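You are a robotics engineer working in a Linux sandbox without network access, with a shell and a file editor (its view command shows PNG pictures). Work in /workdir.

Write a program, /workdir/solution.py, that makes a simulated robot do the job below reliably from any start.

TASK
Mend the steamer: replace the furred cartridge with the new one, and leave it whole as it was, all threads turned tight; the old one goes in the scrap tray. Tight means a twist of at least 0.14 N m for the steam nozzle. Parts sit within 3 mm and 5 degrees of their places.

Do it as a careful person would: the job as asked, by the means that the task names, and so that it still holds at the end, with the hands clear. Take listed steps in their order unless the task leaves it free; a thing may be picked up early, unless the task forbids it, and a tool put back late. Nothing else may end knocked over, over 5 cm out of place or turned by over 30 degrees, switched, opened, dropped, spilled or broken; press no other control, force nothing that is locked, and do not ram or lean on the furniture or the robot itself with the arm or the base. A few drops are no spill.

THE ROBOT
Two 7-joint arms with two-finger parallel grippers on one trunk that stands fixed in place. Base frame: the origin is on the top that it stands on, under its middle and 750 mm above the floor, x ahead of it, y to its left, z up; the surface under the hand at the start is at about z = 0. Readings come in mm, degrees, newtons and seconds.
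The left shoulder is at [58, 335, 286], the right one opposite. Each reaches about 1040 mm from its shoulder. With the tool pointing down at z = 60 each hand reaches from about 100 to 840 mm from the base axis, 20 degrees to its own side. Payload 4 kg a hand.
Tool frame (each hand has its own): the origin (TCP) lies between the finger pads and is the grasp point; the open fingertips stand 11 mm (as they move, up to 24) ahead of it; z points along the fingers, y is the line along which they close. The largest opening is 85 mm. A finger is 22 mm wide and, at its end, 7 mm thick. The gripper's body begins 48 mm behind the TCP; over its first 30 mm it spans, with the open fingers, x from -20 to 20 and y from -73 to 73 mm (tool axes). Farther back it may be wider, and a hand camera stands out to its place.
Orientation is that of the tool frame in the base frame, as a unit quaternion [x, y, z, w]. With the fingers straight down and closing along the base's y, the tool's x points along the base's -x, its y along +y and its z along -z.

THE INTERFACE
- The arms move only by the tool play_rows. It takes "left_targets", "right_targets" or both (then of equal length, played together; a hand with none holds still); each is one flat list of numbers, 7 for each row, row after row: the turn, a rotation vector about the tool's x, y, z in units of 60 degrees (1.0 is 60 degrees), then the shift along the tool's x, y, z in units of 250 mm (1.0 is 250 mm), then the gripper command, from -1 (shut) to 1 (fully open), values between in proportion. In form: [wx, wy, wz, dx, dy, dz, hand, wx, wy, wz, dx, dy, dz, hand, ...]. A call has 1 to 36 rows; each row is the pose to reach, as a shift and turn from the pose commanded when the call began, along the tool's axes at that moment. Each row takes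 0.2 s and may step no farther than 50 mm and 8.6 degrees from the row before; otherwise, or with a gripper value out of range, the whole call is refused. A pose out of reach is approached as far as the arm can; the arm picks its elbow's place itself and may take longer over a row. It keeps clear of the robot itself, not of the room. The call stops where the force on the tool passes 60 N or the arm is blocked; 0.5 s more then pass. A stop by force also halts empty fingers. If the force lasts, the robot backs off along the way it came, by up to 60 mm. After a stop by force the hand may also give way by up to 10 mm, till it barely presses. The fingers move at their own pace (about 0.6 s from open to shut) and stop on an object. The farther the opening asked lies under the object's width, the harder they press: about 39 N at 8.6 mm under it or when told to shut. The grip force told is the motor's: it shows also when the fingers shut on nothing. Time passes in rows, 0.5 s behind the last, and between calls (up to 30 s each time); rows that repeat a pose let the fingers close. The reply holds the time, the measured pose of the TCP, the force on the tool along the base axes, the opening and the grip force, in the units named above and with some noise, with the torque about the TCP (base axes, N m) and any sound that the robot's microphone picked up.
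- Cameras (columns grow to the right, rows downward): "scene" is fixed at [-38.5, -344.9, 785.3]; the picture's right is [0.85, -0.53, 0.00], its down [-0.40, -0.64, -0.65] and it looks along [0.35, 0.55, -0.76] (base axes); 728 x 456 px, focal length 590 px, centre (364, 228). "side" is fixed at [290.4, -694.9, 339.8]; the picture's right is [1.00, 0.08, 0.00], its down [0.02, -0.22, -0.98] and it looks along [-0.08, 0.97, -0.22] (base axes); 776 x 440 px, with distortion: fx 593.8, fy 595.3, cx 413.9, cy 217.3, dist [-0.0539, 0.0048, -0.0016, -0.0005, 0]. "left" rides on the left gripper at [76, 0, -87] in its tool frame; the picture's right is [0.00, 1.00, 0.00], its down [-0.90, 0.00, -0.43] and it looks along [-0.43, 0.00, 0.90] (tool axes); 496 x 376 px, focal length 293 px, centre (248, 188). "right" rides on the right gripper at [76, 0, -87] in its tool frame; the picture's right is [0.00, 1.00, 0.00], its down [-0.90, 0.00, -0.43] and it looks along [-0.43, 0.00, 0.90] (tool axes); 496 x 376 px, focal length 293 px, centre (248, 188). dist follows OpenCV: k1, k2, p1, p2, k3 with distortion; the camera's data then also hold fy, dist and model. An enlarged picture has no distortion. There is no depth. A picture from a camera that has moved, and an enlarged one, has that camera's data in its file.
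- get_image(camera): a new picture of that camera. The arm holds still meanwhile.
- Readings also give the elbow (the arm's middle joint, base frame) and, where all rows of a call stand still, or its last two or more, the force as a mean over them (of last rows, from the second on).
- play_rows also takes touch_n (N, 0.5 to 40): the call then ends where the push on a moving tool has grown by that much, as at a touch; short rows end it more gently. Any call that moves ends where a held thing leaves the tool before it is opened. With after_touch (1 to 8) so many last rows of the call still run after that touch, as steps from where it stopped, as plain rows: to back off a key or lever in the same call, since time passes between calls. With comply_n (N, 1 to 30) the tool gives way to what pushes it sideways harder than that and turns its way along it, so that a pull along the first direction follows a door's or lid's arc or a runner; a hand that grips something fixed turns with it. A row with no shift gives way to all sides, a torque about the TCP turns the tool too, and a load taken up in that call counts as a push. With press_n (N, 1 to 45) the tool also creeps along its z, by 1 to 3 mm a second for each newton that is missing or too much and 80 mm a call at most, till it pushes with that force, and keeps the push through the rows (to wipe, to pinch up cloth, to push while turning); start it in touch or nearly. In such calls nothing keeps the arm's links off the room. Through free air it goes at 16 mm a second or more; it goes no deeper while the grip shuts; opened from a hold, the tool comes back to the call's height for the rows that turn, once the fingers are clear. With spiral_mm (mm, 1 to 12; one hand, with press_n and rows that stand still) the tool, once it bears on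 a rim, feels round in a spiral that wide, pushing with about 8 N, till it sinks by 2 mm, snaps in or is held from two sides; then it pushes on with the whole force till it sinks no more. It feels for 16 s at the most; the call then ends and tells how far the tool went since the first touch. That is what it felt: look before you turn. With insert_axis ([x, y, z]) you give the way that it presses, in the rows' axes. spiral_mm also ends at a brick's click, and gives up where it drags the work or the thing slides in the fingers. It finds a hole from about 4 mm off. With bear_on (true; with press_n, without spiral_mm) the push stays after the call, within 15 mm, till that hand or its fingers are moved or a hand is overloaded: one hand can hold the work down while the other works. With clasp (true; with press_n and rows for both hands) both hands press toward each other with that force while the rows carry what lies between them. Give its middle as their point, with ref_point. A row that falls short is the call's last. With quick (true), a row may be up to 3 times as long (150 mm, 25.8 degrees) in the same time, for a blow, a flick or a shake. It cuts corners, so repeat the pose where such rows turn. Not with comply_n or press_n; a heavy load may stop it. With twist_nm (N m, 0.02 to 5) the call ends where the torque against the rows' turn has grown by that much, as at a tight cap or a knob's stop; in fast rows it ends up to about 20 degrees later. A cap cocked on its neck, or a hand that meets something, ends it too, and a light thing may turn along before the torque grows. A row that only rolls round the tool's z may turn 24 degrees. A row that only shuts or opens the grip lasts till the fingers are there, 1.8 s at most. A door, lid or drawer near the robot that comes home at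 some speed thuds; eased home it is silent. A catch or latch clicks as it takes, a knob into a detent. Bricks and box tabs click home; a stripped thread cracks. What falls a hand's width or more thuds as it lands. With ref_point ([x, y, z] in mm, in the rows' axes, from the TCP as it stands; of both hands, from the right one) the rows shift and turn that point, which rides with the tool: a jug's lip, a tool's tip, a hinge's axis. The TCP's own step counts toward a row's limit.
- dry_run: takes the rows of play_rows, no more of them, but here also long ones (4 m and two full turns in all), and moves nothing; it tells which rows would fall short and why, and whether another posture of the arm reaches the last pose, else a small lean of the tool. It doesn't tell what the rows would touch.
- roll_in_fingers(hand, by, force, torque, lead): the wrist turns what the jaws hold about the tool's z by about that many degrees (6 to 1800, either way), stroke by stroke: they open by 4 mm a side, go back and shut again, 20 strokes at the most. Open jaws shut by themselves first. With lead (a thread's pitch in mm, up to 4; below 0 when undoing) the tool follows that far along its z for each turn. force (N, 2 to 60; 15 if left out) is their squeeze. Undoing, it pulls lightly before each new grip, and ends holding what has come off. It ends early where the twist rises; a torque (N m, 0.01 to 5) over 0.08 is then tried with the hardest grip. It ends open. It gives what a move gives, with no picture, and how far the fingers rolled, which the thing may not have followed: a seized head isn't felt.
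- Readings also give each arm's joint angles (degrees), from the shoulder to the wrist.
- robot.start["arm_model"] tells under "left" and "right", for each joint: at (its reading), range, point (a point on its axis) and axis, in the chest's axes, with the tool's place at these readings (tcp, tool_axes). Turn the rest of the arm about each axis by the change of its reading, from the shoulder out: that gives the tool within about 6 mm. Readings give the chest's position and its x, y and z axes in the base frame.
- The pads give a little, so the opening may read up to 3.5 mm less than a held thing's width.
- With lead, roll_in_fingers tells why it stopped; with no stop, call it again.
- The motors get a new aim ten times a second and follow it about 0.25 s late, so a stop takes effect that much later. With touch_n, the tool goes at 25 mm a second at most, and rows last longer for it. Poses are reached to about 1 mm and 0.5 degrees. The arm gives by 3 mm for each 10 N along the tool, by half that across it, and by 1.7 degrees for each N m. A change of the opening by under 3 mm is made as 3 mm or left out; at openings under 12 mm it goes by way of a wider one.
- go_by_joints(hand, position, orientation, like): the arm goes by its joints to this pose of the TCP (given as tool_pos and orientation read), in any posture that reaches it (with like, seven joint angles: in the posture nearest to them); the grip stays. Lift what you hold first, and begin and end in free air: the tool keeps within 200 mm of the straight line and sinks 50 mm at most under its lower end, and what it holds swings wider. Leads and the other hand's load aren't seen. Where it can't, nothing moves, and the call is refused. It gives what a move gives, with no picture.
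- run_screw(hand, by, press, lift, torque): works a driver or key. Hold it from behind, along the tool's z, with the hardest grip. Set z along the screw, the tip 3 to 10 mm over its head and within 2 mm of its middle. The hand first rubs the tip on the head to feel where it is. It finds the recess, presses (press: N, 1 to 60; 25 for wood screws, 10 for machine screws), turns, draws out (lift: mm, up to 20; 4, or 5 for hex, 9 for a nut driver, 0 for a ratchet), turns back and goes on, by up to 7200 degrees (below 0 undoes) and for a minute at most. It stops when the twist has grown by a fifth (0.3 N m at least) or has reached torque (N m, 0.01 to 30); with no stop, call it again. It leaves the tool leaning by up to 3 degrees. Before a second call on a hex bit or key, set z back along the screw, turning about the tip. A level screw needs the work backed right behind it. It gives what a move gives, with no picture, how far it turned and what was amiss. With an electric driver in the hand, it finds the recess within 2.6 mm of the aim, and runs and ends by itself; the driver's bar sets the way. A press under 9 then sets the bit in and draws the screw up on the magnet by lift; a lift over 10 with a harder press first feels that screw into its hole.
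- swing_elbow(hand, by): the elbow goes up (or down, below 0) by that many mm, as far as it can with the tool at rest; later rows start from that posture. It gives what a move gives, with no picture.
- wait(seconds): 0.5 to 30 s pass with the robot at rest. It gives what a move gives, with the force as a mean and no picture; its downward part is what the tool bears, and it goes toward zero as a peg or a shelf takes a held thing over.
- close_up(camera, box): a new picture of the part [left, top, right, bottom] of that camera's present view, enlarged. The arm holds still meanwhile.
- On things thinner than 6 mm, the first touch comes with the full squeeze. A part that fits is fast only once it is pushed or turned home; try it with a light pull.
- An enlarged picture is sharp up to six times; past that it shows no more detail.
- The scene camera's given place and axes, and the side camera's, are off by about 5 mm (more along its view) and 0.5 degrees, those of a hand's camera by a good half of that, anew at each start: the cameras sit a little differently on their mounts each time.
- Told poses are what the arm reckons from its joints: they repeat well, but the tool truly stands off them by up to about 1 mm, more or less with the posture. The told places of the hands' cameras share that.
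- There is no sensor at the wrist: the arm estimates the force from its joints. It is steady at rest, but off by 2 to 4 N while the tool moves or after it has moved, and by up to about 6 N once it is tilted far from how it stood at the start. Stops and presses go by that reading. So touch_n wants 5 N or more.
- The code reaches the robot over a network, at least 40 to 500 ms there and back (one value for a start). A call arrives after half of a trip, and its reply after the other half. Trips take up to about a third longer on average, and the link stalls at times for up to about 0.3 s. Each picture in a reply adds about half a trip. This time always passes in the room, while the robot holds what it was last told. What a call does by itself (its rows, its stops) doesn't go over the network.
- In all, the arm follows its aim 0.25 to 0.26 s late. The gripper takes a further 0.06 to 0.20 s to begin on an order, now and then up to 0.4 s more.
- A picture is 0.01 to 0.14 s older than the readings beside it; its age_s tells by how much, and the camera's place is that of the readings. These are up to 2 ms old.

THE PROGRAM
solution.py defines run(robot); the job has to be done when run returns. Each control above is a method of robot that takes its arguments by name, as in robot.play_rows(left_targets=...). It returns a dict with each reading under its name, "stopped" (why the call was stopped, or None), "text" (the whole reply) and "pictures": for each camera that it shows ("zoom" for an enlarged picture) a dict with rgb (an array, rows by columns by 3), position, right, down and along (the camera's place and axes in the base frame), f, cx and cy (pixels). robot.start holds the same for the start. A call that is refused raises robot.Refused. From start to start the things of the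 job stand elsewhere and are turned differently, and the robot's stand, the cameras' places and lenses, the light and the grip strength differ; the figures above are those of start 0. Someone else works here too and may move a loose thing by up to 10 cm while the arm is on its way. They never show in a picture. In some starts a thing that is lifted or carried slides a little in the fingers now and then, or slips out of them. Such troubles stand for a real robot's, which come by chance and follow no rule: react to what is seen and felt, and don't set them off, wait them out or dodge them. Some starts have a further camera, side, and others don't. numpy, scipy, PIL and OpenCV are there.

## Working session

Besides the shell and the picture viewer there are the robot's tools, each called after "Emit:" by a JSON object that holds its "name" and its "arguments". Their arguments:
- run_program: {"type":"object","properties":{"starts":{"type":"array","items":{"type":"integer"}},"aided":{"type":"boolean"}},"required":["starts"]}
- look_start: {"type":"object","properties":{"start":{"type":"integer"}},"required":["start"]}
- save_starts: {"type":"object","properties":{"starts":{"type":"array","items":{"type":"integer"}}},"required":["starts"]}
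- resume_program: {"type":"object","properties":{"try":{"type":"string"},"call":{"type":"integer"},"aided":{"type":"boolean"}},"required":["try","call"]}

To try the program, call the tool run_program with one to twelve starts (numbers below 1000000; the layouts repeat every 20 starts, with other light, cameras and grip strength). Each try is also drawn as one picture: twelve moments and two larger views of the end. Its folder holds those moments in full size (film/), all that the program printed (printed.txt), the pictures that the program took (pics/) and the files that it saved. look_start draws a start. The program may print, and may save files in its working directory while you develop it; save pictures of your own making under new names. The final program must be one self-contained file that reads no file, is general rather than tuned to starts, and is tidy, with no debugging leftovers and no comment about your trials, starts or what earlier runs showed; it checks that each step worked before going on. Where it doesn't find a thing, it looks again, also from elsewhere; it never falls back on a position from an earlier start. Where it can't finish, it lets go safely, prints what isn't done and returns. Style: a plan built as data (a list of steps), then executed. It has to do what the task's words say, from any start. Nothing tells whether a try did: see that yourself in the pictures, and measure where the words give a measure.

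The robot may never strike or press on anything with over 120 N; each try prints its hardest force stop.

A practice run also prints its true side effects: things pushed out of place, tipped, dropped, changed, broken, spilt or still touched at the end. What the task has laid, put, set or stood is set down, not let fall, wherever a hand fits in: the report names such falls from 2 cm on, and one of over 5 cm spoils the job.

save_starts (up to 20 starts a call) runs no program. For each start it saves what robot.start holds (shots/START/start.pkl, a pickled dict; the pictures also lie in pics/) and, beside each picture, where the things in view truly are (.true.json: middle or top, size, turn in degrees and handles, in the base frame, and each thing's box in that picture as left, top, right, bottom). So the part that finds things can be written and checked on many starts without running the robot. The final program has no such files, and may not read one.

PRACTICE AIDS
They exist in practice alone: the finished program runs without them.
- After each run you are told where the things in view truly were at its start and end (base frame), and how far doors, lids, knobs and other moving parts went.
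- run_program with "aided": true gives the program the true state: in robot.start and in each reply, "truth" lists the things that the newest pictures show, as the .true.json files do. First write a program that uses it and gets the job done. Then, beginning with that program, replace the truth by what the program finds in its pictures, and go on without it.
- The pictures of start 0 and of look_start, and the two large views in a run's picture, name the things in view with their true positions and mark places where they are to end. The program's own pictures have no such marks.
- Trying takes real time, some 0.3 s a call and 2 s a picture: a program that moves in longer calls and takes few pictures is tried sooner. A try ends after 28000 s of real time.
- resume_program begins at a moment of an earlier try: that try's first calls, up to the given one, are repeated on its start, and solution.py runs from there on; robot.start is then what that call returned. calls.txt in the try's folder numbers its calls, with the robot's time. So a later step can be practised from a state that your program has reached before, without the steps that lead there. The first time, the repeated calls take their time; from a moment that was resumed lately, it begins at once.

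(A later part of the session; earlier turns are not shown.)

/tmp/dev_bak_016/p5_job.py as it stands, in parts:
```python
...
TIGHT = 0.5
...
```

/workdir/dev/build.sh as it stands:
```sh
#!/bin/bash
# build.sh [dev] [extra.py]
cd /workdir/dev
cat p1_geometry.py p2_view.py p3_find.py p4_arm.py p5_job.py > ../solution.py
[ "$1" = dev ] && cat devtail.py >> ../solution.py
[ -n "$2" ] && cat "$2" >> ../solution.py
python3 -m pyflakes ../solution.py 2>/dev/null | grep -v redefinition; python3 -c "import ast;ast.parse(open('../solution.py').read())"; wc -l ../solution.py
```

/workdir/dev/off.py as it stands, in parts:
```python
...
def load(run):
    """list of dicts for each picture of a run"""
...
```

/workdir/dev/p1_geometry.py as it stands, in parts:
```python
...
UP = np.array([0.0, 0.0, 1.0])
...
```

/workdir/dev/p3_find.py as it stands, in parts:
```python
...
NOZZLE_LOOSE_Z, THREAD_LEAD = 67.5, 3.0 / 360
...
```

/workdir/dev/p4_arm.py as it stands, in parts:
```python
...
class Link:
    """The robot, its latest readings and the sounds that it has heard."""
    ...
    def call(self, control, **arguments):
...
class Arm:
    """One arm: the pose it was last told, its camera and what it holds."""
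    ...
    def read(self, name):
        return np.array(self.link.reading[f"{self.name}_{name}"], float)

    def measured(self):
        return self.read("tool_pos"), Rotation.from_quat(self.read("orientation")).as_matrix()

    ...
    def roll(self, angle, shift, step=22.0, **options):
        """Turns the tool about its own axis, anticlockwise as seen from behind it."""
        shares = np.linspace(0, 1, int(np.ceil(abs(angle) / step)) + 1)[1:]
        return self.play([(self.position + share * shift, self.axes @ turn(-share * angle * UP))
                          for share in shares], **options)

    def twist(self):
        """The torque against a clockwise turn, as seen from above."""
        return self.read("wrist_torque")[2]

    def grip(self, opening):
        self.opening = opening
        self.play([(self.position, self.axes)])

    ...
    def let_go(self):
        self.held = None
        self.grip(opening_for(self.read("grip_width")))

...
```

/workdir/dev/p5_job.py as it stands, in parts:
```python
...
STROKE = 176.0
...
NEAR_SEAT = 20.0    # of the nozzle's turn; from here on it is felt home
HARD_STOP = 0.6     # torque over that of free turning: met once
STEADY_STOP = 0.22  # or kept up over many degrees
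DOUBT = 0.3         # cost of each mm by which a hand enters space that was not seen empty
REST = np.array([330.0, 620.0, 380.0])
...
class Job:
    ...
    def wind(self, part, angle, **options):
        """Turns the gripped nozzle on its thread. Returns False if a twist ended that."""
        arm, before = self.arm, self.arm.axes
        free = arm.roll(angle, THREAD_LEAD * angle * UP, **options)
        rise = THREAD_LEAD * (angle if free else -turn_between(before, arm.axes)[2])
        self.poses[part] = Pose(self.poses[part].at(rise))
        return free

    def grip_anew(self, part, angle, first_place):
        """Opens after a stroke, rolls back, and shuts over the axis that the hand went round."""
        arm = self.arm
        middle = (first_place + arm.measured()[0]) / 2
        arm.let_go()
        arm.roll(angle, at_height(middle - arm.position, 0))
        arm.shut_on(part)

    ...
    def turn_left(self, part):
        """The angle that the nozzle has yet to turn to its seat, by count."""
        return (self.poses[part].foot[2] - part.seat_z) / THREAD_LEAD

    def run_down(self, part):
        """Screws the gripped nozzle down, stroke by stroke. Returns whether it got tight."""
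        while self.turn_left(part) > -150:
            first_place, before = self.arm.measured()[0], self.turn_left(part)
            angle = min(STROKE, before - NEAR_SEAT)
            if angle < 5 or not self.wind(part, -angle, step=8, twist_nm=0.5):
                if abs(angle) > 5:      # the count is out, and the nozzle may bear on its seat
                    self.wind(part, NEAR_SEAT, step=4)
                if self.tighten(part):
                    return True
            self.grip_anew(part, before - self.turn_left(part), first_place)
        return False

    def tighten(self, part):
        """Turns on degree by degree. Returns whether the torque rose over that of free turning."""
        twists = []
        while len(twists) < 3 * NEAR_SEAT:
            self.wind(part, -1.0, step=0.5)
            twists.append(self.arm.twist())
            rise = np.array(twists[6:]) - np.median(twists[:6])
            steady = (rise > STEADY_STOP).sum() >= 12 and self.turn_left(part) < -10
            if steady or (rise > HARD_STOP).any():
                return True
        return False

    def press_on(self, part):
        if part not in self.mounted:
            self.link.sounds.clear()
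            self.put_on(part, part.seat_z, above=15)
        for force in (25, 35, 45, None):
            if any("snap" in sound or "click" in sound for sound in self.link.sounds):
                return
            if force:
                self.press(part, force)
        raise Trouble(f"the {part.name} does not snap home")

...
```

```bash
cd /workdir/dev; cat hd.py; cat p2_view.py
```

```text
exec(open('/workdir/dev/off.py').read().replace("os.path.dirname(os.path.abspath(__file__))","'/workdir/dev'"))

# ---------------------------------------------------------------- pictures

class View:
    """A picture, its camera, and the colour measures that tell the parts apart."""

    def __init__(self, picture, mount):
        self.rgb = cv2.GaussianBlur(picture["rgb"].astype(np.float32), (0, 0), 0.9)
        self.told_position = np.array(picture["position"], float)
        told = np.column_stack([picture["right"], picture["down"], picture["along"]])
        self.told_axes = Rotation.from_matrix(told).as_matrix()
        self.focal = float(picture["f"])
        self.centre = np.array([picture["cx"], picture["cy"]], float) - 0.5
        self.size = np.array(self.rgb.shape[1::-1])
        self.blocked = np.zeros(self.rgb.shape[:2], np.uint8)
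        self.known_dots = {}
        red, green, blue = np.moveaxis(self.rgb, -1, 0)
        total = red + green + blue + 24
        blueness = (blue - red) / total
        self.measures = {"dark": -0.5 * np.log(total),
                         "blue": 0.15 * np.tanh((blueness - np.median(blueness)) / 0.15),
                         "yellow": (np.minimum(red, green) - blue) / total,
                         "red": (red - np.maximum(green, blue)) / total}
        self.correct(mount)

    def correct(self, mount):
        """Applies the shift and turn by which the camera sits off its told place."""
        self.position = self.told_position + self.told_axes @ mount[:3]
        self.axes = self.told_axes @ turn(mount[3:])

    def project(self, points):
        local = (np.asarray(points) - self.position) @ self.axes
        return self.centre + self.focal * local[..., :2] / np.maximum(local[..., 2:], 1.0)

    def on_level(self, pixels, z):
        flat = (np.asarray(pixels, float) - self.centre) / self.focal
        ray = np.concatenate([flat, np.ones_like(flat[..., :1])], -1) @ self.axes.T
        return self.position + ray * (z - self.position[2]) / np.minimum(ray[..., 2:], -1e-3)

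    def scale(self, point):
        """Pixels to the mm at a point."""
        return self.focal / max(float((point - self.position) @ self.axes[:, 2]), 1.0)

    def hull(self, points):
        """Those points that make up the silhouette of them all, and their pixels."""
        pixels = self.project(points).astype(np.float32)
        order = cv2.convexHull(pixels, returnPoints=False).ravel()
        return points[order], pixels[order]

    def block(self, points):
        """Leaves out of account what the convex body of these points covers."""
        outline = np.clip(self.hull(points)[1], -20000, 20000)
        cv2.fillConvexPoly(self.blocked, np.round(outline).astype(np.int32), 1)

    def shows(self, points):
        pixels = self.project(points)
        inside = ((pixels >= 4) & (pixels < self.size - 5)).all(-1)
        return inside & (self.sample(self.blocked, pixels, order=0) == 0)

    def dots(self, size):
        """The middles of the spots that are darker than all that lies this far round them."""
        if size not in self.known_dots:
            dark = cv2.GaussianBlur(self.measures["dark"], (0, 0), size / 7)
            ring = cv2.circle(np.zeros((2 * size + 1,) * 2, np.uint8), (size, size), size, 1)
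            depth = dark - cv2.dilate(dark, ring) - 0.025
            labels, count = ndimage.label((depth > 0) & (self.blocked == 0))
            middles = ndimage.center_of_mass(depth, labels, range(1, count + 1))
            self.known_dots[size] = np.reshape(middles, (-1, 2))[:, ::-1]
        return self.known_dots[size]

    @staticmethod
    def sample(image, pixels, order=1):
        where = [pixels[..., 1], pixels[..., 0]]
        return ndimage.map_coordinates(image, where, order=order, mode="nearest")


Match = namedtuple("Match", "points normals pixels expected")
NO_MATCH = Match(np.zeros((0, 3)), np.zeros((0, 2)), np.zeros((0, 2)), 25)


class Shape:
    """A convex round body, as (radius, height) rings, and the measure it stands out in.

    Between the two heights called striped its silhouette cannot be trusted.
    It shows only to a camera whose angle off the part's axis lies within shown_at.
    """

    def __init__(self, measure, contrast, rings, striped=(0, 0), shown_at=(0, 180)):
        self.measure, self.contrast, self.points = measure, contrast, circles(rings)
        self.striped, self.shown_at = striped, shown_at
        self.radius = max(radius for radius, _ in rings)
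        self.middle = 0.5 * (rings[0][1] + rings[-1][1])

    def faces(self, view, pose):
        angle = angle_between(view.position - pose.at(self.middle), pose.axis)
        return self.shown_at[0] <= angle <= self.shown_at[1]

    def outline(self, view, pose, count=90):
        """Points spread along the silhouette, with its outward normals in the picture."""
        points, pixels = view.hull(pose.place(self.points))
        sides = np.roll(pixels, -1, 0) - pixels
        lengths = np.linalg.norm(sides, axis=1) + 1e-9
        ends = np.cumsum(lengths)
        along = (np.arange(count) + 0.5) / count * ends[-1]
        side = np.searchsorted(ends, along)
        share = (1 - (ends[side] - along) / lengths[side])[:, None]
        spread = points[side] * (1 - share) + np.roll(points, -1, 0)[side] * share
        normals = sides[side][:, ::-1] * [1, -1] / lengths[side, None]
        outward = np.sign(((pixels[side] - pixels.mean(0)) * normals).sum(1))
        return spread, normals * outward[:, None]

    def match(self, view, pose, reach):
        """Pairs points of the silhouette with the edges within reach of them."""
        points, normals = self.outline(view, pose)
        heights = (points - pose.foot) @ pose.axis
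        shown = view.shows(points) & ((heights <= self.striped[0]) | (heights >= self.striped[1]))
        points, normals = points[shown], normals[shown]
        span = int(np.clip(reach * view.scale(pose.at(self.middle)), 3, 60))
        steps = np.arange(-span - 2, span + 3)
        pixels = view.project(points)
        values = view.sample(view.measures[self.measure],
                             pixels[:, None] + steps[:, None] * normals[:, None])
        drop = 0.5 * (values[:, :-4] + values[:, 1:-3] - values[:, 3:-1] - values[:, 4:])
        drop *= 1 - 0.3 * (steps[2:-2] / span) ** 2
        best = np.clip(drop.argmax(1), 1, 2 * span - 1)
        before, peak, after = (drop[np.arange(len(best)), best + step] for step in (-1, 0, 1))
        shift = best - span + 0.5 * (after - before) / np.maximum(2 * peak - before - after, 1e-6)
        found = (peak > 0.5 * self.contrast) & (peak >= before) & (peak >= after)
        edges = pixels + shift[:, None] * normals
        return Match(points[found], normals[found], edges[found], max(len(points), 30))


class Solid(Shape):
    """A shape whose middle stands out too, which tells it from a ring of the same colour."""

    def match(self, view, pose, reach):
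        outline = view.project(self.outline(view, pose)[0])
        middle, measure = outline.mean(0), view.measures[self.measure]
        inner, outer = (np.median(view.sample(measure, middle + share * (outline - middle)))
                        for share in (0.35, 1.3))
        return super().match(view, pose, reach) if inner > outer + self.contrast else NO_MATCH


class Holes:
    """Circles of small dark holes in a ball round the foot, as (radius, height, number)."""

    def __init__(self, rings, steps=180):
        self.points = circles([ring[:2] for ring in rings], steps)
        self.shares = np.repeat([ring[2] / steps for ring in rings], steps)

    @staticmethod
    def faces(view, pose):
        return True

    def match(self, view, pose, reach):
        """Pairs the dots in the picture with the nearest points of the circles."""
        points = pose.place(self.points)
        outward, sight = points - pose.foot, view.position - points
        facing = (outward * sight).sum(1) > 0.25 * np.linalg.norm(
            outward, axis=1) * np.linalg.norm(sight, axis=1)
        shown = facing & view.shows(points)
        scale = view.scale(pose.at(50))
        dots = view.dots(int(np.clip(3.6 * scale + 1.5, 2, 25)))
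        if not shown.any():
            return NO_MATCH
        gaps, nearest = cKDTree(view.project(points[shown])).query(dots)
        near = gaps < (reach + 1) * scale
        points = points[shown][nearest[near]]
        along = view.project(points + 0.01 * np.cross(pose.axis, points - pose.foot))
        along -= view.project(points)
        normals = along[:, ::-1] * [1, -1] / np.linalg.norm(along, axis=1)[:, None]
        return Match(points, normals, dots[near], max(self.shares[shown].sum(), 25))
```

```bash
cd /workdir/dev; cat > t60.py <<'E'
import pickle,sys
for d in sys.argv[1:]:
    start,rec=pickle.load(open('/workdir/runs/'+d+'/rec.pkl','rb'))
    print(d); last=None; tz=[]
    for c,kw,r,w in rec:
        T={t['name']:t for t in r.get('truth') or [] if 'centre' in t and 'size' in t}
        if w.startswith('screw_on'):
            if 'tighten' in w:
                hand='left' if 'left_targets' in kw else 'right'; tz.append(r[hand+'_wrist_torque'][2])
            if 'steam nozzle' in T:
                t=T['steam nozzle']; cur=(tuple(t['centre']),t['yaw'],t['tilt'],T.get('cap steamer',{}).get('yaw'))
                if cur!=last: print('  ',w[9:][-40:],cur)
                last=cur
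    print(tz)
E
python3 t60.py 033_start68 033_start66 033_start61| cut -c1-260; cat ../runs/033_start68/printed.txt; sed -n '/^DOME\b\|^NOZZLE/p' p3_find.py | head
```

```text
033_start68
   ck_up>grasp>line_up>visit>choose>reaches ((371.0, 61.0, 26.0), -155.0, 0, -127.0)
   >over_steamer>pick_up>grasp>shut_on>grip ((370.0, 60.0, 26.0), -155.0, 0, -127.0)
   put_on>over_steamer>pick_up>lift ((370.0, 60.0, 42.0), -155.0, 0, -127.0)
   put_on>over_steamer>pick_up>lift ((370.0, 60.0, 85.0), -155.0, 0, -127.0)
   put_on>over_steamer>pick_up>lift>rise ((370.0, 60.0, 150.0), -155.0, 0, -127.0)
   ver_steamer>measure_steamer>visit>travel ((226.0, -27.0, 155.0), 174.0, 0, -127.0)
   over_steamer>measure_steamer>visit>sight ((227.0, -27.0, 155.0), 174.0, 0, -127.0)
   put_on>lower_onto>travel ((247.0, -68.0, 149.0), 174.0, 0, -127.0)
   put_on>lower_onto>travel>feel ((247.0, -68.0, 132.0), 174.0, 0, -127.0)
   put_on>lower_onto>feel ((248.0, -68.0, 96.0), 174.0, 0, -127.0)
   put_on>lower_onto>feel ((247.0, -68.0, 93.0), 174.0, 0, -127.0)
   put_on>release>let_go>grip ((248.0, -69.0, 93.0), 174.0, 0, -127.0)
   grasp>shut_on>grip ((247.0, -69.0, 93.0), 174.0, 0, -127.0)
   run_down>wind>roll ((248.0, -69.0, 92.0), 6.0, 0, -127.0)
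   run_down>wind>roll ((248.0, -69.0, 92.0), -2.0, 0, -127.0)
   run_down>wind>roll ((248.0, -69.0, 91.0), -170.0, 0, -127.0)
   run_down>wind>roll ((248.0, -69.0, 91.0), -178.0, 0, -127.0)
   run_down>wind>roll ((248.0, -69.0, 89.0), 14.0, 0, -127.0)
   run_down>wind>roll ((248.0, -69.0, 89.0), 6.0, 0, -127.0)
   run_down>wind>roll ((248.0, -69.0, 88.0), -163.0, 0, -127.0)
   run_down>wind>roll ((248.0, -69.0, 88.0), -171.0, 0, -127.0)
   run_down>wind>roll ((248.0, -69.0, 86.0), 21.0, 0, -127.0)
   run_down>wind>roll ((248.0, -69.0, 86.0), 13.0, 0, -127.0)
   run_down>tighten>wind>roll ((248.0, -69.0, 86.0), 12.0, 0, -127.0)
   run_down>tighten>wind>roll ((248.0, -69.0, 86.0), 11.0, 0, -127.0)
   run_down>tighten>wind>roll ((248.0, -69.0, 86.0), 10.0, 0, -127.0)
   run_down>tighten>wind>roll ((248.0, -69.0, 86.0), 9.0, 0, -127.0)
   run_down>tighten>wind>roll ((248.0, -69.0, 86.0), 8.0, 0, -127.0)
   run_down>tighten>wind>roll ((248.0, -69.0, 86.0), 7.0, 0, -127.0)
   run_down>tighten>wind>roll ((248.0, -69.0, 86.0), 6.0, 0, -127.0)
   run_down>tighten>wind>roll ((248.0, -69.0, 86.0), 5.0, 0, -127.0)
   run_down>tighten>wind>roll ((248.0, -69.0, 86.0), 4.0, 0, -127.0)
   run_down>tighten>wind>roll ((248.0, -69.0, 86.0), 3.0, 0, -127.0)
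   run_down>tighten>wind>roll ((248.0, -69.0, 86.0), 1.0, 0, -127.0)
   run_down>tighten>wind>roll ((248.0, -69.0, 86.0), -1.0, 0, -127.0)
   run_down>tighten>wind>roll ((248.0, -69.0, 86.0), -2.0, 0, -127.0)
   run_down>tighten>wind>roll ((248.0, -69.0, 86.0), -3.0, 0, -127.0)
   run_down>tighten>wind>roll ((248.0, -69.0, 86.0), -4.0, 0, -127.0)
   run_down>tighten>wind>roll ((248.0, -69.0, 86.0), -6.0, 0, -127.0)
   run_down>tighten>wind>roll ((248.0, -69.0, 86.0), -7.0, 0, -127.0)
   run_down>tighten>wind>roll ((248.0, -69.0, 86.0), -8.0, 0, -127.0)
   run_down>tighten>wind>roll ((248.0, -69.0, 86.0), -9.0, 0, -127.0)
   run_down>tighten>wind>roll ((248.0, -69.0, 86.0), -11.0, 0, -127.0)
   run_down>tighten>wind>roll ((248.0, -69.0, 86.0), -12.0, 0, -127.0)
   run_down>tighten>wind>roll ((248.0, -69.0, 86.0), -13.0, 0, -127.0)
   run_down>tighten>wind>roll ((248.0, -69.0, 86.0), -14.0, 0, -127.0)
   run_down>tighten>wind>roll ((248.0, -69.0, 86.0), -15.0, 0, -127.0)
   run_down>tighten>wind>roll ((248.0, -69.0, 86.0), -16.0, 0, -127.0)
   run_down>tighten>wind>roll ((248.0, -69.0, 86.0), -17.0, 0, -127.0)
   run_down>tighten>wind>roll ((248.0, -69.0, 86.0), -19.0, 0, -127.0)
   run_down>tighten>wind>roll ((248.0, -69.0, 86.0), -20.0, 0, -127.0)
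[0.01, -0.09, 0.0, -0.02, 0.13, -0.05, 0.07, 0.09, 0.04, -0.01, -0.09, 0.02, 0.0, 0.11, 0.23, 0.08, 0.2, 0.22, 0.33, 0.36, 0.27, 0.25, 0.19, 0.07, 0.1, 0.11, 0.2, 0.26, 0.19, 0.3, 0.29, 0.25, 0.24, 0.3]
033_start66
   teamer>pick_up>grasp>line_up>visit>sight ((391.0, 61.0, 26.0), -126.0, 0, -102.0)
   put_on>over_steamer>pick_up>lift ((390.0, 61.0, 42.0), -126.0, 0, -102.0)
   put_on>over_steamer>pick_up>lift ((390.0, 61.0, 85.0), -126.0, 0, -102.0)
   put_on>over_steamer>pick_up>lift>rise ((390.0, 61.0, 152.0), -126.0, 0, -102.0)
   mer>measure_steamer>visit>choose>reaches ((390.0, 61.0, 151.0), -126.0, 0, -102.0)
   ver_steamer>measure_steamer>visit>travel ((206.0, 51.0, 156.0), -150.0, 0, -102.0)
   put_on>over_steamer>measure_hold ((205.0, 51.0, 156.0), -150.0, 0, -102.0)
   put_on>lower_onto>travel ((226.0, 10.0, 151.0), -150.0, 0, -102.0)
   put_on>lower_onto>travel>feel ((227.0, 10.0, 134.0), -150.0, 0, -102.0)
   put_on>lower_onto>feel ((226.0, 10.0, 93.0), -150.0, 0, -102.0)
   grasp>shut_on>grip ((227.0, 10.0, 93.0), -150.0, 0, -102.0)
   run_down>wind>roll ((227.0, 10.0, 92.0), 42.0, 0, -102.0)
   run_down>wind>roll ((227.0, 10.0, 92.0), 35.0, 0, -102.0)
   run_down>wind>roll ((226.0, 10.0, 90.0), -133.0, 0, -102.0)
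   run_down>wind>roll ((226.0, 10.0, 90.0), -141.0, 0, -102.0)
   run_down>grip_anew>let_go>grip ((227.0, 10.0, 90.0), -141.0, 0, -102.0)
   run_down>wind>roll ((227.0, 10.0, 89.0), 51.0, 0, -102.0)
   run_down>wind>roll ((227.0, 10.0, 89.0), 43.0, 0, -102.0)
   run_down>grip_anew>let_go>grip ((227.0, 10.0, 89.0), 42.0, 0, -102.0)
   run_down>wind>roll ((227.0, 10.0, 88.0), -126.0, 0, -102.0)
   run_down>wind>roll ((227.0, 10.0, 87.0), -134.0, 0, -102.0)
   run_down>wind>roll ((227.0, 10.0, 86.0), 58.0, 0, -102.0)
   run_down>wind>roll ((227.0, 10.0, 86.0), 50.0, 0, -102.0)
   run_down>tighten>wind>roll ((227.0, 10.0, 86.0), 49.0, 0, -102.0)
   run_down>tighten>wind>roll ((227.0, 10.0, 86.0), 48.0, 0, -102.0)
   run_down>tighten>wind>roll ((227.0, 10.0, 86.0), 47.0, 0, -102.0)
   run_down>tighten>wind>roll ((227.0, 10.0, 86.0), 46.0, 0, -102.0)
   run_down>tighten>wind>roll ((227.0, 10.0, 86.0), 45.0, 0, -102.0)
   run_down>tighten>wind>roll ((227.0, 10.0, 86.0), 44.0, 0, -102.0)
   run_down>tighten>wind>roll ((227.0, 10.0, 86.0), 43.0, 0, -102.0)
   run_down>tighten>wind>roll ((227.0, 10.0, 86.0), 42.0, 0, -102.0)
   run_down>tighten>wind>roll ((227.0, 10.0, 86.0), 41.0, 0, -102.0)
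   run_down>tighten>wind>roll ((227.0, 10.0, 86.0), 40.0, 0, -102.0)
   run_down>tighten>wind>roll ((227.0, 10.0, 86.0), 39.0, 0, -102.0)
   run_down>tighten>wind>roll ((227.0, 10.0, 86.0), 38.0, 0, -102.0)
   run_down>tighten>wind>roll ((227.0, 10.0, 86.0), 37.0, 0, -102.0)
   run_down>tighten>wind>roll ((227.0, 10.0, 86.0), 36.0, 0, -102.0)
   run_down>tighten>wind>roll ((227.0, 10.0, 86.0), 35.0, 0, -102.0)
   run_down>tighten>wind>roll ((227.0, 10.0, 86.0), 34.0, 0, -102.0)
   run_down>tighten>wind>roll ((227.0, 10.0, 86.0), 33.0, 0, -102.0)
   run_down>tighten>wind>roll ((227.0, 10.0, 86.0), 32.0, 0, -102.0)
   run_down>tighten>wind>roll ((227.0, 10.0, 86.0), 31.0, 0, -102.0)
   run_down>tighten>wind>roll ((227.0, 10.0, 86.0), 30.0, 0, -102.0)
   run_down>tighten>wind>roll ((227.0, 10.0, 86.0), 29.0, 0, -102.0)
[0.17, 0.17, 0.2, 0.23, 0.25, 0.21, 0.26, 0.21, 0.17, 0.15, 0.19, 0.23, 0.24, 0.25, 0.31, 0.3, 0.31, 0.29, 0.26, 0.21, 0.25, 0.24, 0.65, 0.59, 0.65, 1.01]
033_start61
   teamer>pick_up>grasp>line_up>visit>sight ((359.0, 82.0, 26.0), -143.0, 0, -120.0)
   >over_steamer>pick_up>grasp>shut_on>grip ((359.0, 81.0, 26.0), -143.0, 0, -120.0)
   put_on>over_steamer>pick_up>lift ((359.0, 81.0, 42.0), -143.0, 0, -120.0)
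   put_on>over_steamer>pick_up>lift ((359.0, 81.0, 86.0), -143.0, 0, -120.0)
   put_on>over_steamer>pick_up>lift>rise ((359.0, 81.0, 150.0), -143.0, 0, -120.0)
   ver_steamer>measure_steamer>visit>travel ((178.0, 24.0, 155.0), -172.0, 0, -120.0)
   put_on>over_steamer>measure_hold ((179.0, 24.0, 155.0), -172.0, 0, -120.0)
   put_on>lower_onto>travel ((196.0, -19.0, 149.0), -172.0, 0, -120.0)
   put_on>lower_onto>travel>feel ((196.0, -19.0, 132.0), -172.0, 0, -120.0)
   put_on>lower_onto>feel ((196.0, -19.0, 93.0), -172.0, 0, -120.0)
   run_down>wind>roll ((196.0, -19.0, 92.0), 20.0, 0, -120.0)
   run_down>wind>roll ((196.0, -19.0, 92.0), 12.0, 0, -120.0)
   run_down>wind>roll ((196.0, -19.0, 90.0), -156.0, 0, -120.0)
   run_down>wind>roll ((196.0, -19.0, 90.0), -164.0, 0, -120.0)
   run_down>wind>roll ((196.0, -19.0, 89.0), 28.0, 0, -120.0)
   run_down>wind>roll ((196.0, -19.0, 89.0), 20.0, 0, -120.0)
   run_down>wind>roll ((196.0, -19.0, 88.0), -148.0, 0, -120.0)
   run_down>wind>roll ((196.0, -19.0, 87.0), -156.0, 0, -120.0)
   run_down>wind>roll ((196.0, -19.0, 86.0), 36.0, 0, -120.0)
   run_down>wind>roll ((196.0, -19.0, 86.0), 28.0, 0, -120.0)
   run_down>tighten>wind>roll ((196.0, -19.0, 86.0), 27.0, 0, -120.0)
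   run_down>tighten>wind>roll ((196.0, -19.0, 86.0), 26.0, 0, -120.0)
   run_down>tighten>wind>roll ((196.0, -19.0, 86.0), 25.0, 0, -120.0)
   run_down>tighten>wind>roll ((196.0, -19.0, 86.0), 24.0, 0, -120.0)
   run_down>tighten>wind>roll ((196.0, -19.0, 86.0), 23.0, 0, -120.0)
   run_down>tighten>wind>roll ((196.0, -19.0, 86.0), 22.0, 0, -120.0)
   run_down>tighten>wind>roll ((196.0, -19.0, 86.0), 21.0, 0, -120.0)
   run_down>tighten>wind>roll ((196.0, -19.0, 86.0), 20.0, 0, -120.0)
   run_down>tighten>wind>roll ((196.0, -19.0, 86.0), 19.0, 0, -120.0)
   run_down>tighten>wind>roll ((196.0, -19.0, 86.0), 18.0, 0, -120.0)
   run_down>tighten>wind>roll ((196.0, -19.0, 86.0), 17.0, 0, -120.0)
   run_down>tighten>wind>roll ((196.0, -19.0, 86.0), 16.0, 0, -120.0)
   run_down>tighten>wind>roll ((196.0, -19.0, 86.0), 15.0, 0, -120.0)
   run_down>tighten>wind>roll ((196.0, -19.0, 86.0), 14.0, 0, -120.0)
   run_down>tighten>wind>roll ((196.0, -19.0, 86.0), 13.0, 0, -120.0)
   run_down>tighten>wind>roll ((196.0, -19.0, 86.0), 12.0, 0, -120.0)
   run_down>tighten>wind>roll ((196.0, -19.0, 86.0), 11.0, 0, -120.0)
   run_down>tighten>wind>roll ((196.0, -19.0, 86.0), 10.0, 0, -120.0)
   run_down>tighten>wind>roll ((196.0, -19.0, 86.0), 9.0, 0, -120.0)
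   run_down>tighten>wind>roll ((196.0, -19.0, 86.0), 8.0, 0, -120.0)
   run_down>tighten>wind>roll ((196.0, -19.0, 86.0), 7.0, 0, -120.0)
[0.37, 0.42, 0.38, 0.29, 0.26, 0.21, 0.31, 0.35, 0.42, 0.42, 0.48, 0.42, 0.41, 0.34, 0.37, 0.4, 0.31, 0.29, 0.28, 0.33, 0.46, 0.53, 0.82, 0.96]
The steamer is mended.
NOZZLE_LOOSE_Z, THREAD_LEAD = 67.5, 3.0 / 360
NOZZLE_BODY = Shape("dark", 0.08, [(26.5, 0), (27.6, 1.6), (27.6, 39.2), (25.8, 44.7), (5, 45.6)])
NOZZLE_TIP = Shape("yellow", 0.04, [(4.5, 46.5), (4.2, 52)], shown_at=(0, 88))
NOZZLE_MOUTH = Shape("dark", 0.06, [(23.5, 0), (23.5, 0.2)], shown_at=(125, 180))
DOME = Part("dome", [KNOB, DOME_HOLES], [(85.5, 0), (77, 41), (54, 70), (16, 86), (14, 106)],
NOZZLE = Part("nozzle", [NOZZLE_BODY, NOZZLE_TIP, NOZZLE_MOUTH], [(27.5, 0), (27.5, 43), (4, 51)],
```

```bash
cd /workdir/dev; cat > t61.py <<'E'
import pickle,sys,glob,numpy as np
out={}
for d in sorted(glob.glob('/workdir/runs/0[23]*_start*')):
    try: start,rec=pickle.load(open(d+'/rec.pkl','rb'))
    except Exception: continue
    tz=[];noz=[];base=[];first=None;after=None;b=None
    for c,kw,r,w in rec:
        T={t['name']:t for t in r.get('truth') or [] if 'centre' in t and 'size' in t}
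        if 'cap steamer' in T: b=T['cap steamer']['yaw']
        if w.startswith('screw_on>grasp') and 'steam nozzle' in T: first=T['steam nozzle']['yaw']-b
        if 'tighten' in w and c=='play_rows' and 'steam nozzle' in T:
            hand='left' if 'left_targets' in kw else 'right'; tz.append(r[hand+'_wrist_torque'][2]); base.append(b); noz.append(720+(first-T['steam nozzle']['yaw']+b)%360); after=0
        elif after==0 and c=='play_rows': after=r[hand+'_wrist_torque'][2]+1e-9
    if len(tz)>8:
        tz=np.array(tz); out[d]=(tz,np.array(noz),np.array(base),after)
        k=np.argmax(np.array(noz)>=899.5); m=np.median(tz[:6])
        print(d[14:].replace('_start',' '),len(tz),noz[-1],'base',base[-1]-base[0],f'm {m:.2f} after {after:.2f}',' '.join(f'{x-m:.1f}' for x in tz[k:]))
pickle.dump(out,open('/tmp/tighten.pkl','wb'))
E
python3 t61.py | cut -c1-150 | tail -60
```

```text
021 9 32 901.0 base 0.0 m 0.23 after -0.08 0.0 0.0 0.3 0.3 0.3 0.2 0.1 0.0 0.2 0.3 0.4 0.5 0.6
022 100 27 901.0 base 0.0 m 0.09 after -0.13 0.3 0.6 0.5 0.5 0.5 0.6
022 104 28 901.0 base 0.0 m 0.12 after -0.02 0.1 -0.0 0.4 0.4 0.4 0.4 0.6 0.6
022 105 26 901.0 base 0.0 m 0.10 after -0.11 0.2 0.1 0.5 0.5 0.4 0.4 0.6
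022 108 24 901.0 base 0.0 m 0.17 after -0.10 0.1 0.1 0.2 0.5 0.6
022 113 33 902.0 base 0.0 m 0.11 after -0.01 0.0 0.1 0.4 0.4 0.3 0.2 0.2 0.2 0.3 0.4 0.5 0.5 0.7
022 114 24 901.0 base 0.0 m 0.04 after 0.06 0.2 0.2 0.7
022 115 26 901.0 base 0.0 m 0.10 after -0.05 0.0 0.0 0.3 0.3 0.5 0.7
022 117 23 901.0 base 0.0 m 0.06 after -0.02 0.2 0.2 0.6
022 118 23 901.0 base 0.0 m 0.13 after 0.11 0.2 0.1 0.3 0.7
022 119 23 901.0 base 0.0 m 0.00 after -0.11 0.1 0.2 0.4 0.7
024 4 26 902.0 base 0.0 m 0.18 after 0.19 0.2 0.2 0.4 0.3 0.4 0.5 0.6 0.8
024 5 23 902.0 base 0.0 m 0.22 after 0.18 -0.0 -0.1 0.3 0.8
024 7 22 901.0 base 0.0 m 0.08 after -0.03 0.2 0.2 0.4 0.8
025 0 24 902.0 base 0.0 m 0.39 after 0.29 0.1 0.1 0.4 0.6 1.0
025 11 23 901.0 base 0.0 m 0.05 after 0.01 0.2 0.2 0.5 1.2
025 15 27 901.0 base 0.0 m 0.01 after -0.03 0.1 0.3 0.3 0.3 0.5 0.6 0.7
025 9 41 901.0 base 0.0 m 0.03 after -0.30 0.0 -0.0 0.2 0.5 0.5 0.5 0.5 0.5 0.5 0.4 0.2 0.4 0.4 0.2 0.2 0.2 0.1 0.1 0.0 0.3 0.4 0.5
026 0 21 902.0 base 0.0 m 0.08 after -0.06 0.0 0.2 0.4 0.7
026 1 26 901.0 base 0.0 m 0.15 after -0.04 0.1 0.2 0.3 0.3 0.6 0.7
026 13 32 902.0 base 0.0 m 0.03 after 0.06 0.1 0.1 0.3 0.4 0.4 0.4 0.4 0.4 0.4 0.5 0.5 0.5 0.6
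026 17 28 902.0 base 0.0 m 0.10 after -0.01 0.1 0.1 0.3 0.4 0.3 0.4 0.4 0.2 0.6
026 6 23 900.0 base 0.0 m 0.11 after 0.09 0.2 0.5 0.9
027 15 23 901.0 base 0.0 m 0.09 after 0.10 0.2 0.2 0.3 0.6
027 2 33 901.0 base 0.0 m 0.17 after 0.09 0.0 0.0 0.3 0.5 0.5 0.5 0.4 0.4 0.4 0.3 0.3 0.3 0.3 0.3
027 5 22 901.0 base 0.0 m 0.29 after 0.19 0.2 0.5 0.6
027 7 22 901.0 base 0.0 m -0.09 after -0.11 0.3 0.3 0.8
028 13 29 901.0 base 0.0 m 0.14 after -0.18 0.0 0.0 0.2 0.2 0.2 0.2 0.4 0.4 0.5 0.7
028 14 22 901.0 base 0.0 m 0.17 after -0.02 0.2 0.4 0.7
029 40 26 901.0 base 0.0 m 0.17 after 0.01 -0.0 0.2 0.5 0.5 0.3 0.6 0.8
029 41 22 900.0 base 0.0 m 0.16 after 0.23 0.2 0.6
029 42 22 901.0 base 0.0 m 0.06 after -0.13 -0.0 0.1 0.7
029 43 22 901.0 base 0.0 m 0.14 after -0.10 0.1 0.2 0.8
029 44 25 901.0 base 0.0 m 0.15 after -0.05 0.0 -0.0 0.5 0.6 0.6 0.6
029 45 27 901.0 base 0.0 m 0.21 after -0.04 -0.0 0.1 0.2 0.3 0.5 0.6 0.7
029 46 30 902.0 base 0.0 m -0.01 after -0.10 0.1 0.1 0.3 0.2 0.2 0.3 0.3 0.4 0.5 0.6
029 47 24 901.0 base 0.0 m 0.23 after 0.03 0.0 0.1 0.5 0.8
029 48 29 901.0 base 0.0 m 0.07 after -0.08 0.0 -0.0 0.4 0.4 0.4 0.4 0.3 0.6 0.7
029 49 22 901.0 base 0.0 m -0.08 after -0.14 0.3 0.9
030 50 32 901.0 base 0.0 m 0.13 after 0.08 0.0 0.1 0.3 0.4 0.5 0.3 0.4 0.4 0.4 0.4 0.4 0.4 0.4 0.4
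030 51 28 902.0 base 0.0 m -0.04 after -0.01 0.3 0.3 0.5 0.6 0.5 0.5 0.4 0.4 0.6
030 52 26 901.0 base -2.0 m 0.04 after 0.06 0.1 0.1 0.5 0.5 0.5 0.6 0.6
030 53 25 902.0 base 0.0 m 0.11 after -0.05 0.1 0.1 0.3 0.6 0.6
030 54 34 901.0 base 0.0 m 0.19 after -0.06 -0.0 -0.0 0.4 0.4 0.5 0.4 0.4 0.4 0.2 0.2 0.2 0.2 0.4 0.4 0.3 0.4
030 55 26 902.0 base 0.0 m 0.16 after 0.15 0.2 0.2 0.2 0.4 0.4 0.4 0.7
030 56 23 900.0 base 0.0 m -0.06 after -0.30 0.1 0.4 1.0
030 57 25 901.0 base 0.0 m 0.04 after 0.07 0.2 0.2 0.6 0.5 0.6
030 58 28 902.0 base 0.0 m 0.14 after -0.05 0.1 0.1 0.2 0.4 0.4 0.4 0.3 0.4 0.5 0.6
030 59 33 901.0 base 0.0 m 0.07 after 0.03 0.2 0.3 0.5 0.5 0.5 0.3 0.3 0.3 0.4 0.2 0.3 0.5 0.3 0.4
032 2707 24 901.0 base 0.0 m 0.07 after 0.01 0.2 0.1 0.6 0.6
033 60 24 901.0 base 0.0 m 0.09 after 0.00 0.0 0.1 0.4 0.6 0.7
033 61 24 901.0 base 0.0 m 0.33 after 0.25 0.1 0.2 0.5 0.6
033 62 23 901.0 base 0.0 m 0.10 after -0.07 0.1 0.5 0.7
033 63 24 901.0 base -1.0 m 0.36 after 0.07 -0.1 0.2 0.2 0.5 0.6
033 64 23 901.0 base 0.0 m 0.07 after 0.02 0.1 0.1 0.5 0.6
033 65 22 901.0 base 0.0 m 0.27 after 0.11 -0.1 -0.0 0.6
033 66 26 901.0 base 0.0 m 0.21 after 0.07 0.0 0.0 0.4 0.4 0.4 0.8
033 67 24 901.0 base 0.0 m 0.18 after 0.06 0.2 0.1 0.4 0.7
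033 68 34 914.0 base 0.0 m -0.01 after 0.05 0.3 0.4 0.3 0.3 0.2 0.1 0.1 0.1 0.2 0.3 0.2 0.3 0.3 0.3 0.2 0.3
033 69 29 901.0 base -1.0 m 0.07 after -0.14 0.0 0.4 0.5 0.5 0.6 0.3 0.3 0.4 0.6
```

```bash
cd /workdir/dev; grep -n "^ *29[4-7]\b" ../runs/033_start68/calls.txt | cut -c1-160; cat > x1.py <<'E'

def run(robot):
    link = Link.__new__(Link); link.robot, link.reading, link.sounds = robot, robot.start, []
    arm = Arm.__new__(Arm); arm.link, arm.name, arm.side = link, "left", 1
    arm.position, arm.axes = arm.measured(); arm.readings = 1; arm.opening = 0.0; arm.held = None
    def truth():
        T = {t["name"]: t for t in link.reading.get("truth") or [] if "centre" in t}
        return [(T[n]["yaw"]) for n in ("steam nozzle", "cap steamer") if n in T]
    def still(n=5):
        out = []
        for _ in range(n):
            link.call("wait", seconds=0.5); out.append(float(arm.twist()))
        return out
    link.call("get_image", camera="left")
    for k in range(9):
        a = still(); arm.grip(70); b = still(); arm.grip(0.0); c = still(2)
        print(k, truth(), "shut", a, "open", b, "shut", c)
        t = []
        for _ in range(8):
            arm.roll(-1.0, -THREAD_LEAD * UP, step=0.5); t.append(float(arm.twist()))
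        print("   ", t)
E
cat p1_geometry.py p2_view.py p3_find.py p4_arm.py p5_job.py x1.py > ../solution.py
```

```text
294:294 474.7 s play_rows
295:295 475.9 s play_rows
296:296 477.5 s play_rows
297:297 477.6 s close_up
```

Emit:
{"name": "resume_program", "arguments": {"try": "033_start68", "call": 294, "aided": true}}

```text
start 68: the program ran to its end; ended at 693 s after 199 calls; force stops 0; side effects: steam nozzle is still touched; picture: runs/034_start68/film.png
truly, at the start (base frame, mm): cap steamer middle [248.0, -69.0, 36.0], turned -127.0 degrees; new cartridge middle [299.0, 211.0, 33.0], turned -58.0 degrees; steam dome middle [248.0, -69.0, 105.0], turned -127.0 degrees; scrap tray top [370.0, 256.0, 4.0], turned -85.0 degrees; cap steamer leaflet middle [542.0, 85.0, 133.0], turned -91.0 degrees; scrap tray middle [370.0, 256.0, 15.0], turned -85.0 degrees; spray bottle middle [600.0, -485.0, 135.0], turned -70.0 degrees; sponge middle [390.0, -485.0, 16.0]; cartridge board middle [225.0, 198.0, 12.0], turned -92.0 degrees; box lid middle [263.0, 508.0, 100.0], turned -88.0 degrees; baseball cap middle [294.0, 505.0, 74.0], its own corners [[165.0, 584.0, 38.0], [165.0, 441.0, 27.0], [373.0, 430.0, 60.0], [370.0, 566.0, 82.0]], 71% lying open; cap brush middle [209.0, -428.0, 16.0], turned -62.0 degrees; storage box middle [263.0, 508.0, 50.0], turned -88.0 degrees
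truly, at the end (base frame, mm): cap steamer middle [248.0, -67.0, 36.0], turned -150.0 degrees; new cartridge middle [248.0, -68.0, 62.0], turned -138.0 degrees; steam nozzle middle [248.0, -67.0, 86.0], turned -44.0 degrees; steam dome middle [390.0, -259.0, 53.0], turned -127.0 degrees; scrap tray top [370.0, 256.0, 4.0], turned -85.0 degrees; cartridge board middle [225.0, 198.0, 12.0], turned -92.0 degrees; cap steamer leaflet middle [542.0, 85.0, 133.0], turned -91.0 degrees; lid of the empty box middle [495.0, -665.0, 100.0], turned -92.0 degrees; scrap tray middle [370.0, 256.0, 15.0], turned -85.0 degrees; lint roller roll middle [222.0, -607.0, 26.0], turned to 0.0 degrees (shut 0.0, open 360.0); lint roller middle [215.0, -658.0, 26.0], turned 82.0 degrees; empty storage box middle [495.0, -665.0, 50.0], turned -92.0 degrees; cap brush middle [209.0, -428.0, 16.0], turned -62.0 degrees; sponge middle [390.0, -485.0, 16.0]; spray bottle middle [600.0, -485.0, 135.0], turned -70.0 degrees
truly, parts that move: lint roller roll turns from 0 (shut) to 360 (open) degrees: 0 at the start, 0 to 0 on the way, 0 at the end
0 [-20.0, -127.0] shut [0.29, 0.26, 0.29, 0.3, 0.28] open [0.03, 0.02, 0.01, 0.02, 0.03] shut [0.02, 0.02]
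    [0.33, 0.37, 0.88, 1.12, 1.17, 1.2, 1.0, 1.17]
1 [-26.0, -132.0] shut [1.13, 1.04, 1.05, 1.11, 1.03] open [-0.08, -0.06, -0.08, -0.09, -0.06] shut [-0.07, -0.09]
    [0.5, 1.1, 1.05, 1.09, 1.02, 0.98, 1.18, 1.09]
2 [-30.0, -136.0] shut [1.02, 1.09, 1.0, 1.1, 0.97] open [-0.17, -0.16, -0.17, -0.17, -0.16] shut [-0.16, -0.18]
    [0.39, 0.95, 1.04, 1.14, 1.09, 1.11, 0.99, 0.87]
3 [-30.0, -136.0] shut [0.89, 0.87, 0.85, 0.88, 0.88] open [0.04, 0.05, 0.04, 0.05, 0.05] shut [-0.01, 0.02]
    [0.52, 0.87, 0.87, 0.84, 0.69, 1.05, 1.13, 1.11]
4 [-30.0, -136.0] shut [1.08, 1.07, 1.03, 1.03, 1.0] open [-0.02, 0.0, -0.02, 0.01, 0.0] shut [0.02, 0.02]
    [0.56, 1.17, 1.06, 1.16, 1.05, 1.01, 1.03, 0.99]
5 [-35.0, -141.0] shut [0.97, 0.9, 0.93, 0.92, 0.93] open [0.02, 0.03, 0.0, 0.05, 0.02] shut [0.0, 0.02]
    [0.55, 1.12, 1.14, 1.23, 1.19, 1.25, 1.41, 1.24]
6 [-37.0, -143.0] shut [1.22, 1.23, 1.18, 1.13, 1.19] open [0.08, 0.08, 0.11, 0.09, 0.11] shut [0.07, 0.05]
    [0.63, 1.04, 1.19, 1.05, 0.91, 0.77, 0.82, 0.88]
7 [-37.0, -143.0] shut [0.85, 0.84, 0.82, 0.8, 0.81] open [0.09, 0.08, 0.08, 0.08, 0.08] shut [0.04, 0.02]
    [0.57, 1.03, 1.21, 1.17, 1.25, 1.28, 0.99, 0.98]
8 [-39.0, -145.0] shut [1.05, 1.0, 0.99, 1.0, 0.97] open [0.15, 0.12, 0.13, 0.13, 0.15] shut [0.06, 0.07]
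    [0.57, 0.85, 1.21, 1.18, 1.1, 1.05, 1.12, 1.13]
```

```bash
cd /workdir/dev; cat > t62.py <<'E'
import pickle,sys,glob,numpy as np
S={};F=[]
for d in sorted(glob.glob('/workdir/runs/0[23]*_start*')):
    try: start,rec=pickle.load(open(d+'/rec.pkl','rb'))
    except Exception: continue
    k=0
    for i,(c,kw,r,w) in enumerate(rec):
        if c=='play_rows' and w.startswith('screw_on') and 'let_go' in w and 'put_on' not in w:
            h='left' if 'left_targets' in kw else 'right'
            x=rec[i-1][2][h+'_wrist_torque'][2]-r[h+'_wrist_torque'][2]
            if 'grip_anew' in w: S.setdefault(k,[]).append(x); k+=1
            else: F.append(x)
for k,v in S.items(): print(k,len(v),np.percentile(v,[0,5,50,95,100]).round(2))
print('final',np.sort(F).round(2))
E
python3 t62.py
```

```text
0 62 [-0.11 -0.04  0.02  0.11  0.15]
1 62 [-0.16 -0.07  0.02  0.12  0.2 ]
2 62 [-0.13 -0.09  0.01  0.1   0.23]
3 62 [-0.13 -0.08  0.    0.07  0.1 ]
4 62 [-0.14  0.01  0.08  0.13  0.18]
final [0.25 0.41 0.44 0.46 0.55 0.58 0.59 0.6  0.61 0.63 0.66 0.66 0.67 0.68
 0.69 0.71 0.71 0.71 0.72 0.72 0.72 0.73 0.74 0.76 0.77 0.77 0.78 0.78
 0.8  0.8  0.81 0.82 0.82 0.82 0.83 0.83 0.83 0.83 0.83 0.85 0.86 0.86
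 0.86 0.88 0.88 0.88 0.89 0.9  0.9  0.91 0.92 0.94 0.94 0.97 0.98 1.
 1.01 1.01 1.11 1.15 1.21 1.29]
```

```bash
cd /workdir/dev; cat > e2.py <<'E'
s=open('p5_job.py').read()
a=s.index('    def run_down(self, part):'); b=s.index('    def press_on(self, part):')
s=s[:a]+'''    def run_down(self, part):
        """Screws the gripped nozzle down, stroke by stroke. Returns whether it got tight."""
        free = True
        while self.turn_left(part) > -150:
            first_place, before = self.arm.measured()[0], self.turn_left(part)
            if free and before > NEAR_SEAT + 5:
                free = self.wind(part, -min(STROKE, before - NEAR_SEAT), step=8, twist_nm=0.5)
            elif self.tighten(part) > TIGHT * (3 if before > -45 else 2):
                return True
            else:
                free = True
            self.grip_anew(part, before - self.turn_left(part), first_place)
        return False

    def tighten(self, part):
        """Turns on degree by degree and lets go. Returns the twist that the nozzle then bore.

        The torque reading drifts while the arm moves, so the twist is its fall as the hand opens.
        """
        arm, slack = self.arm, self.arm.twist()
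        for _ in range(15):
            if arm.twist() < slack + HARD_STOP:
                self.wind(part, -1.0, step=0.5)
        wound = arm.twist()
        arm.let_go()
        return wound - arm.twist()

'''+s[b:]
s=s.replace('''HARD_STOP = 0.6     # torque over that of free turning: met once
STEADY_STOP = 0.22  # or kept up over many degrees
''','''TIGHT = 0.14        # N m, the least twist that the nozzle has to bear
HARD_STOP = 0.7     # N m, the rise of the torque reading at which turning ends
''')
open('p5_job.py','w').write(s)
E
python3 e2.py; ./build.sh dev; awk 'length>100' p[1345]*.py p2_view.py
cat > t63.py <<'E'
exec(open('/workdir/dev/hd.py').read())
start,rec=pickle.load(open('/workdir/runs/033_start65/rec.pkl','rb'))
ims=[r['pictures']['zoom']['rgb'] for c,kw,r,w in rec if w.startswith('unscrew>grasp') and c=='close_up'][:5]
cv2.imwrite('/tmp/a.png',np.hstack([cv2.resize(i,(400,303)) for i in ims[1:]])[...,::-1])
E
python3 t63.py
```

```text
1704 ../solution.py
```

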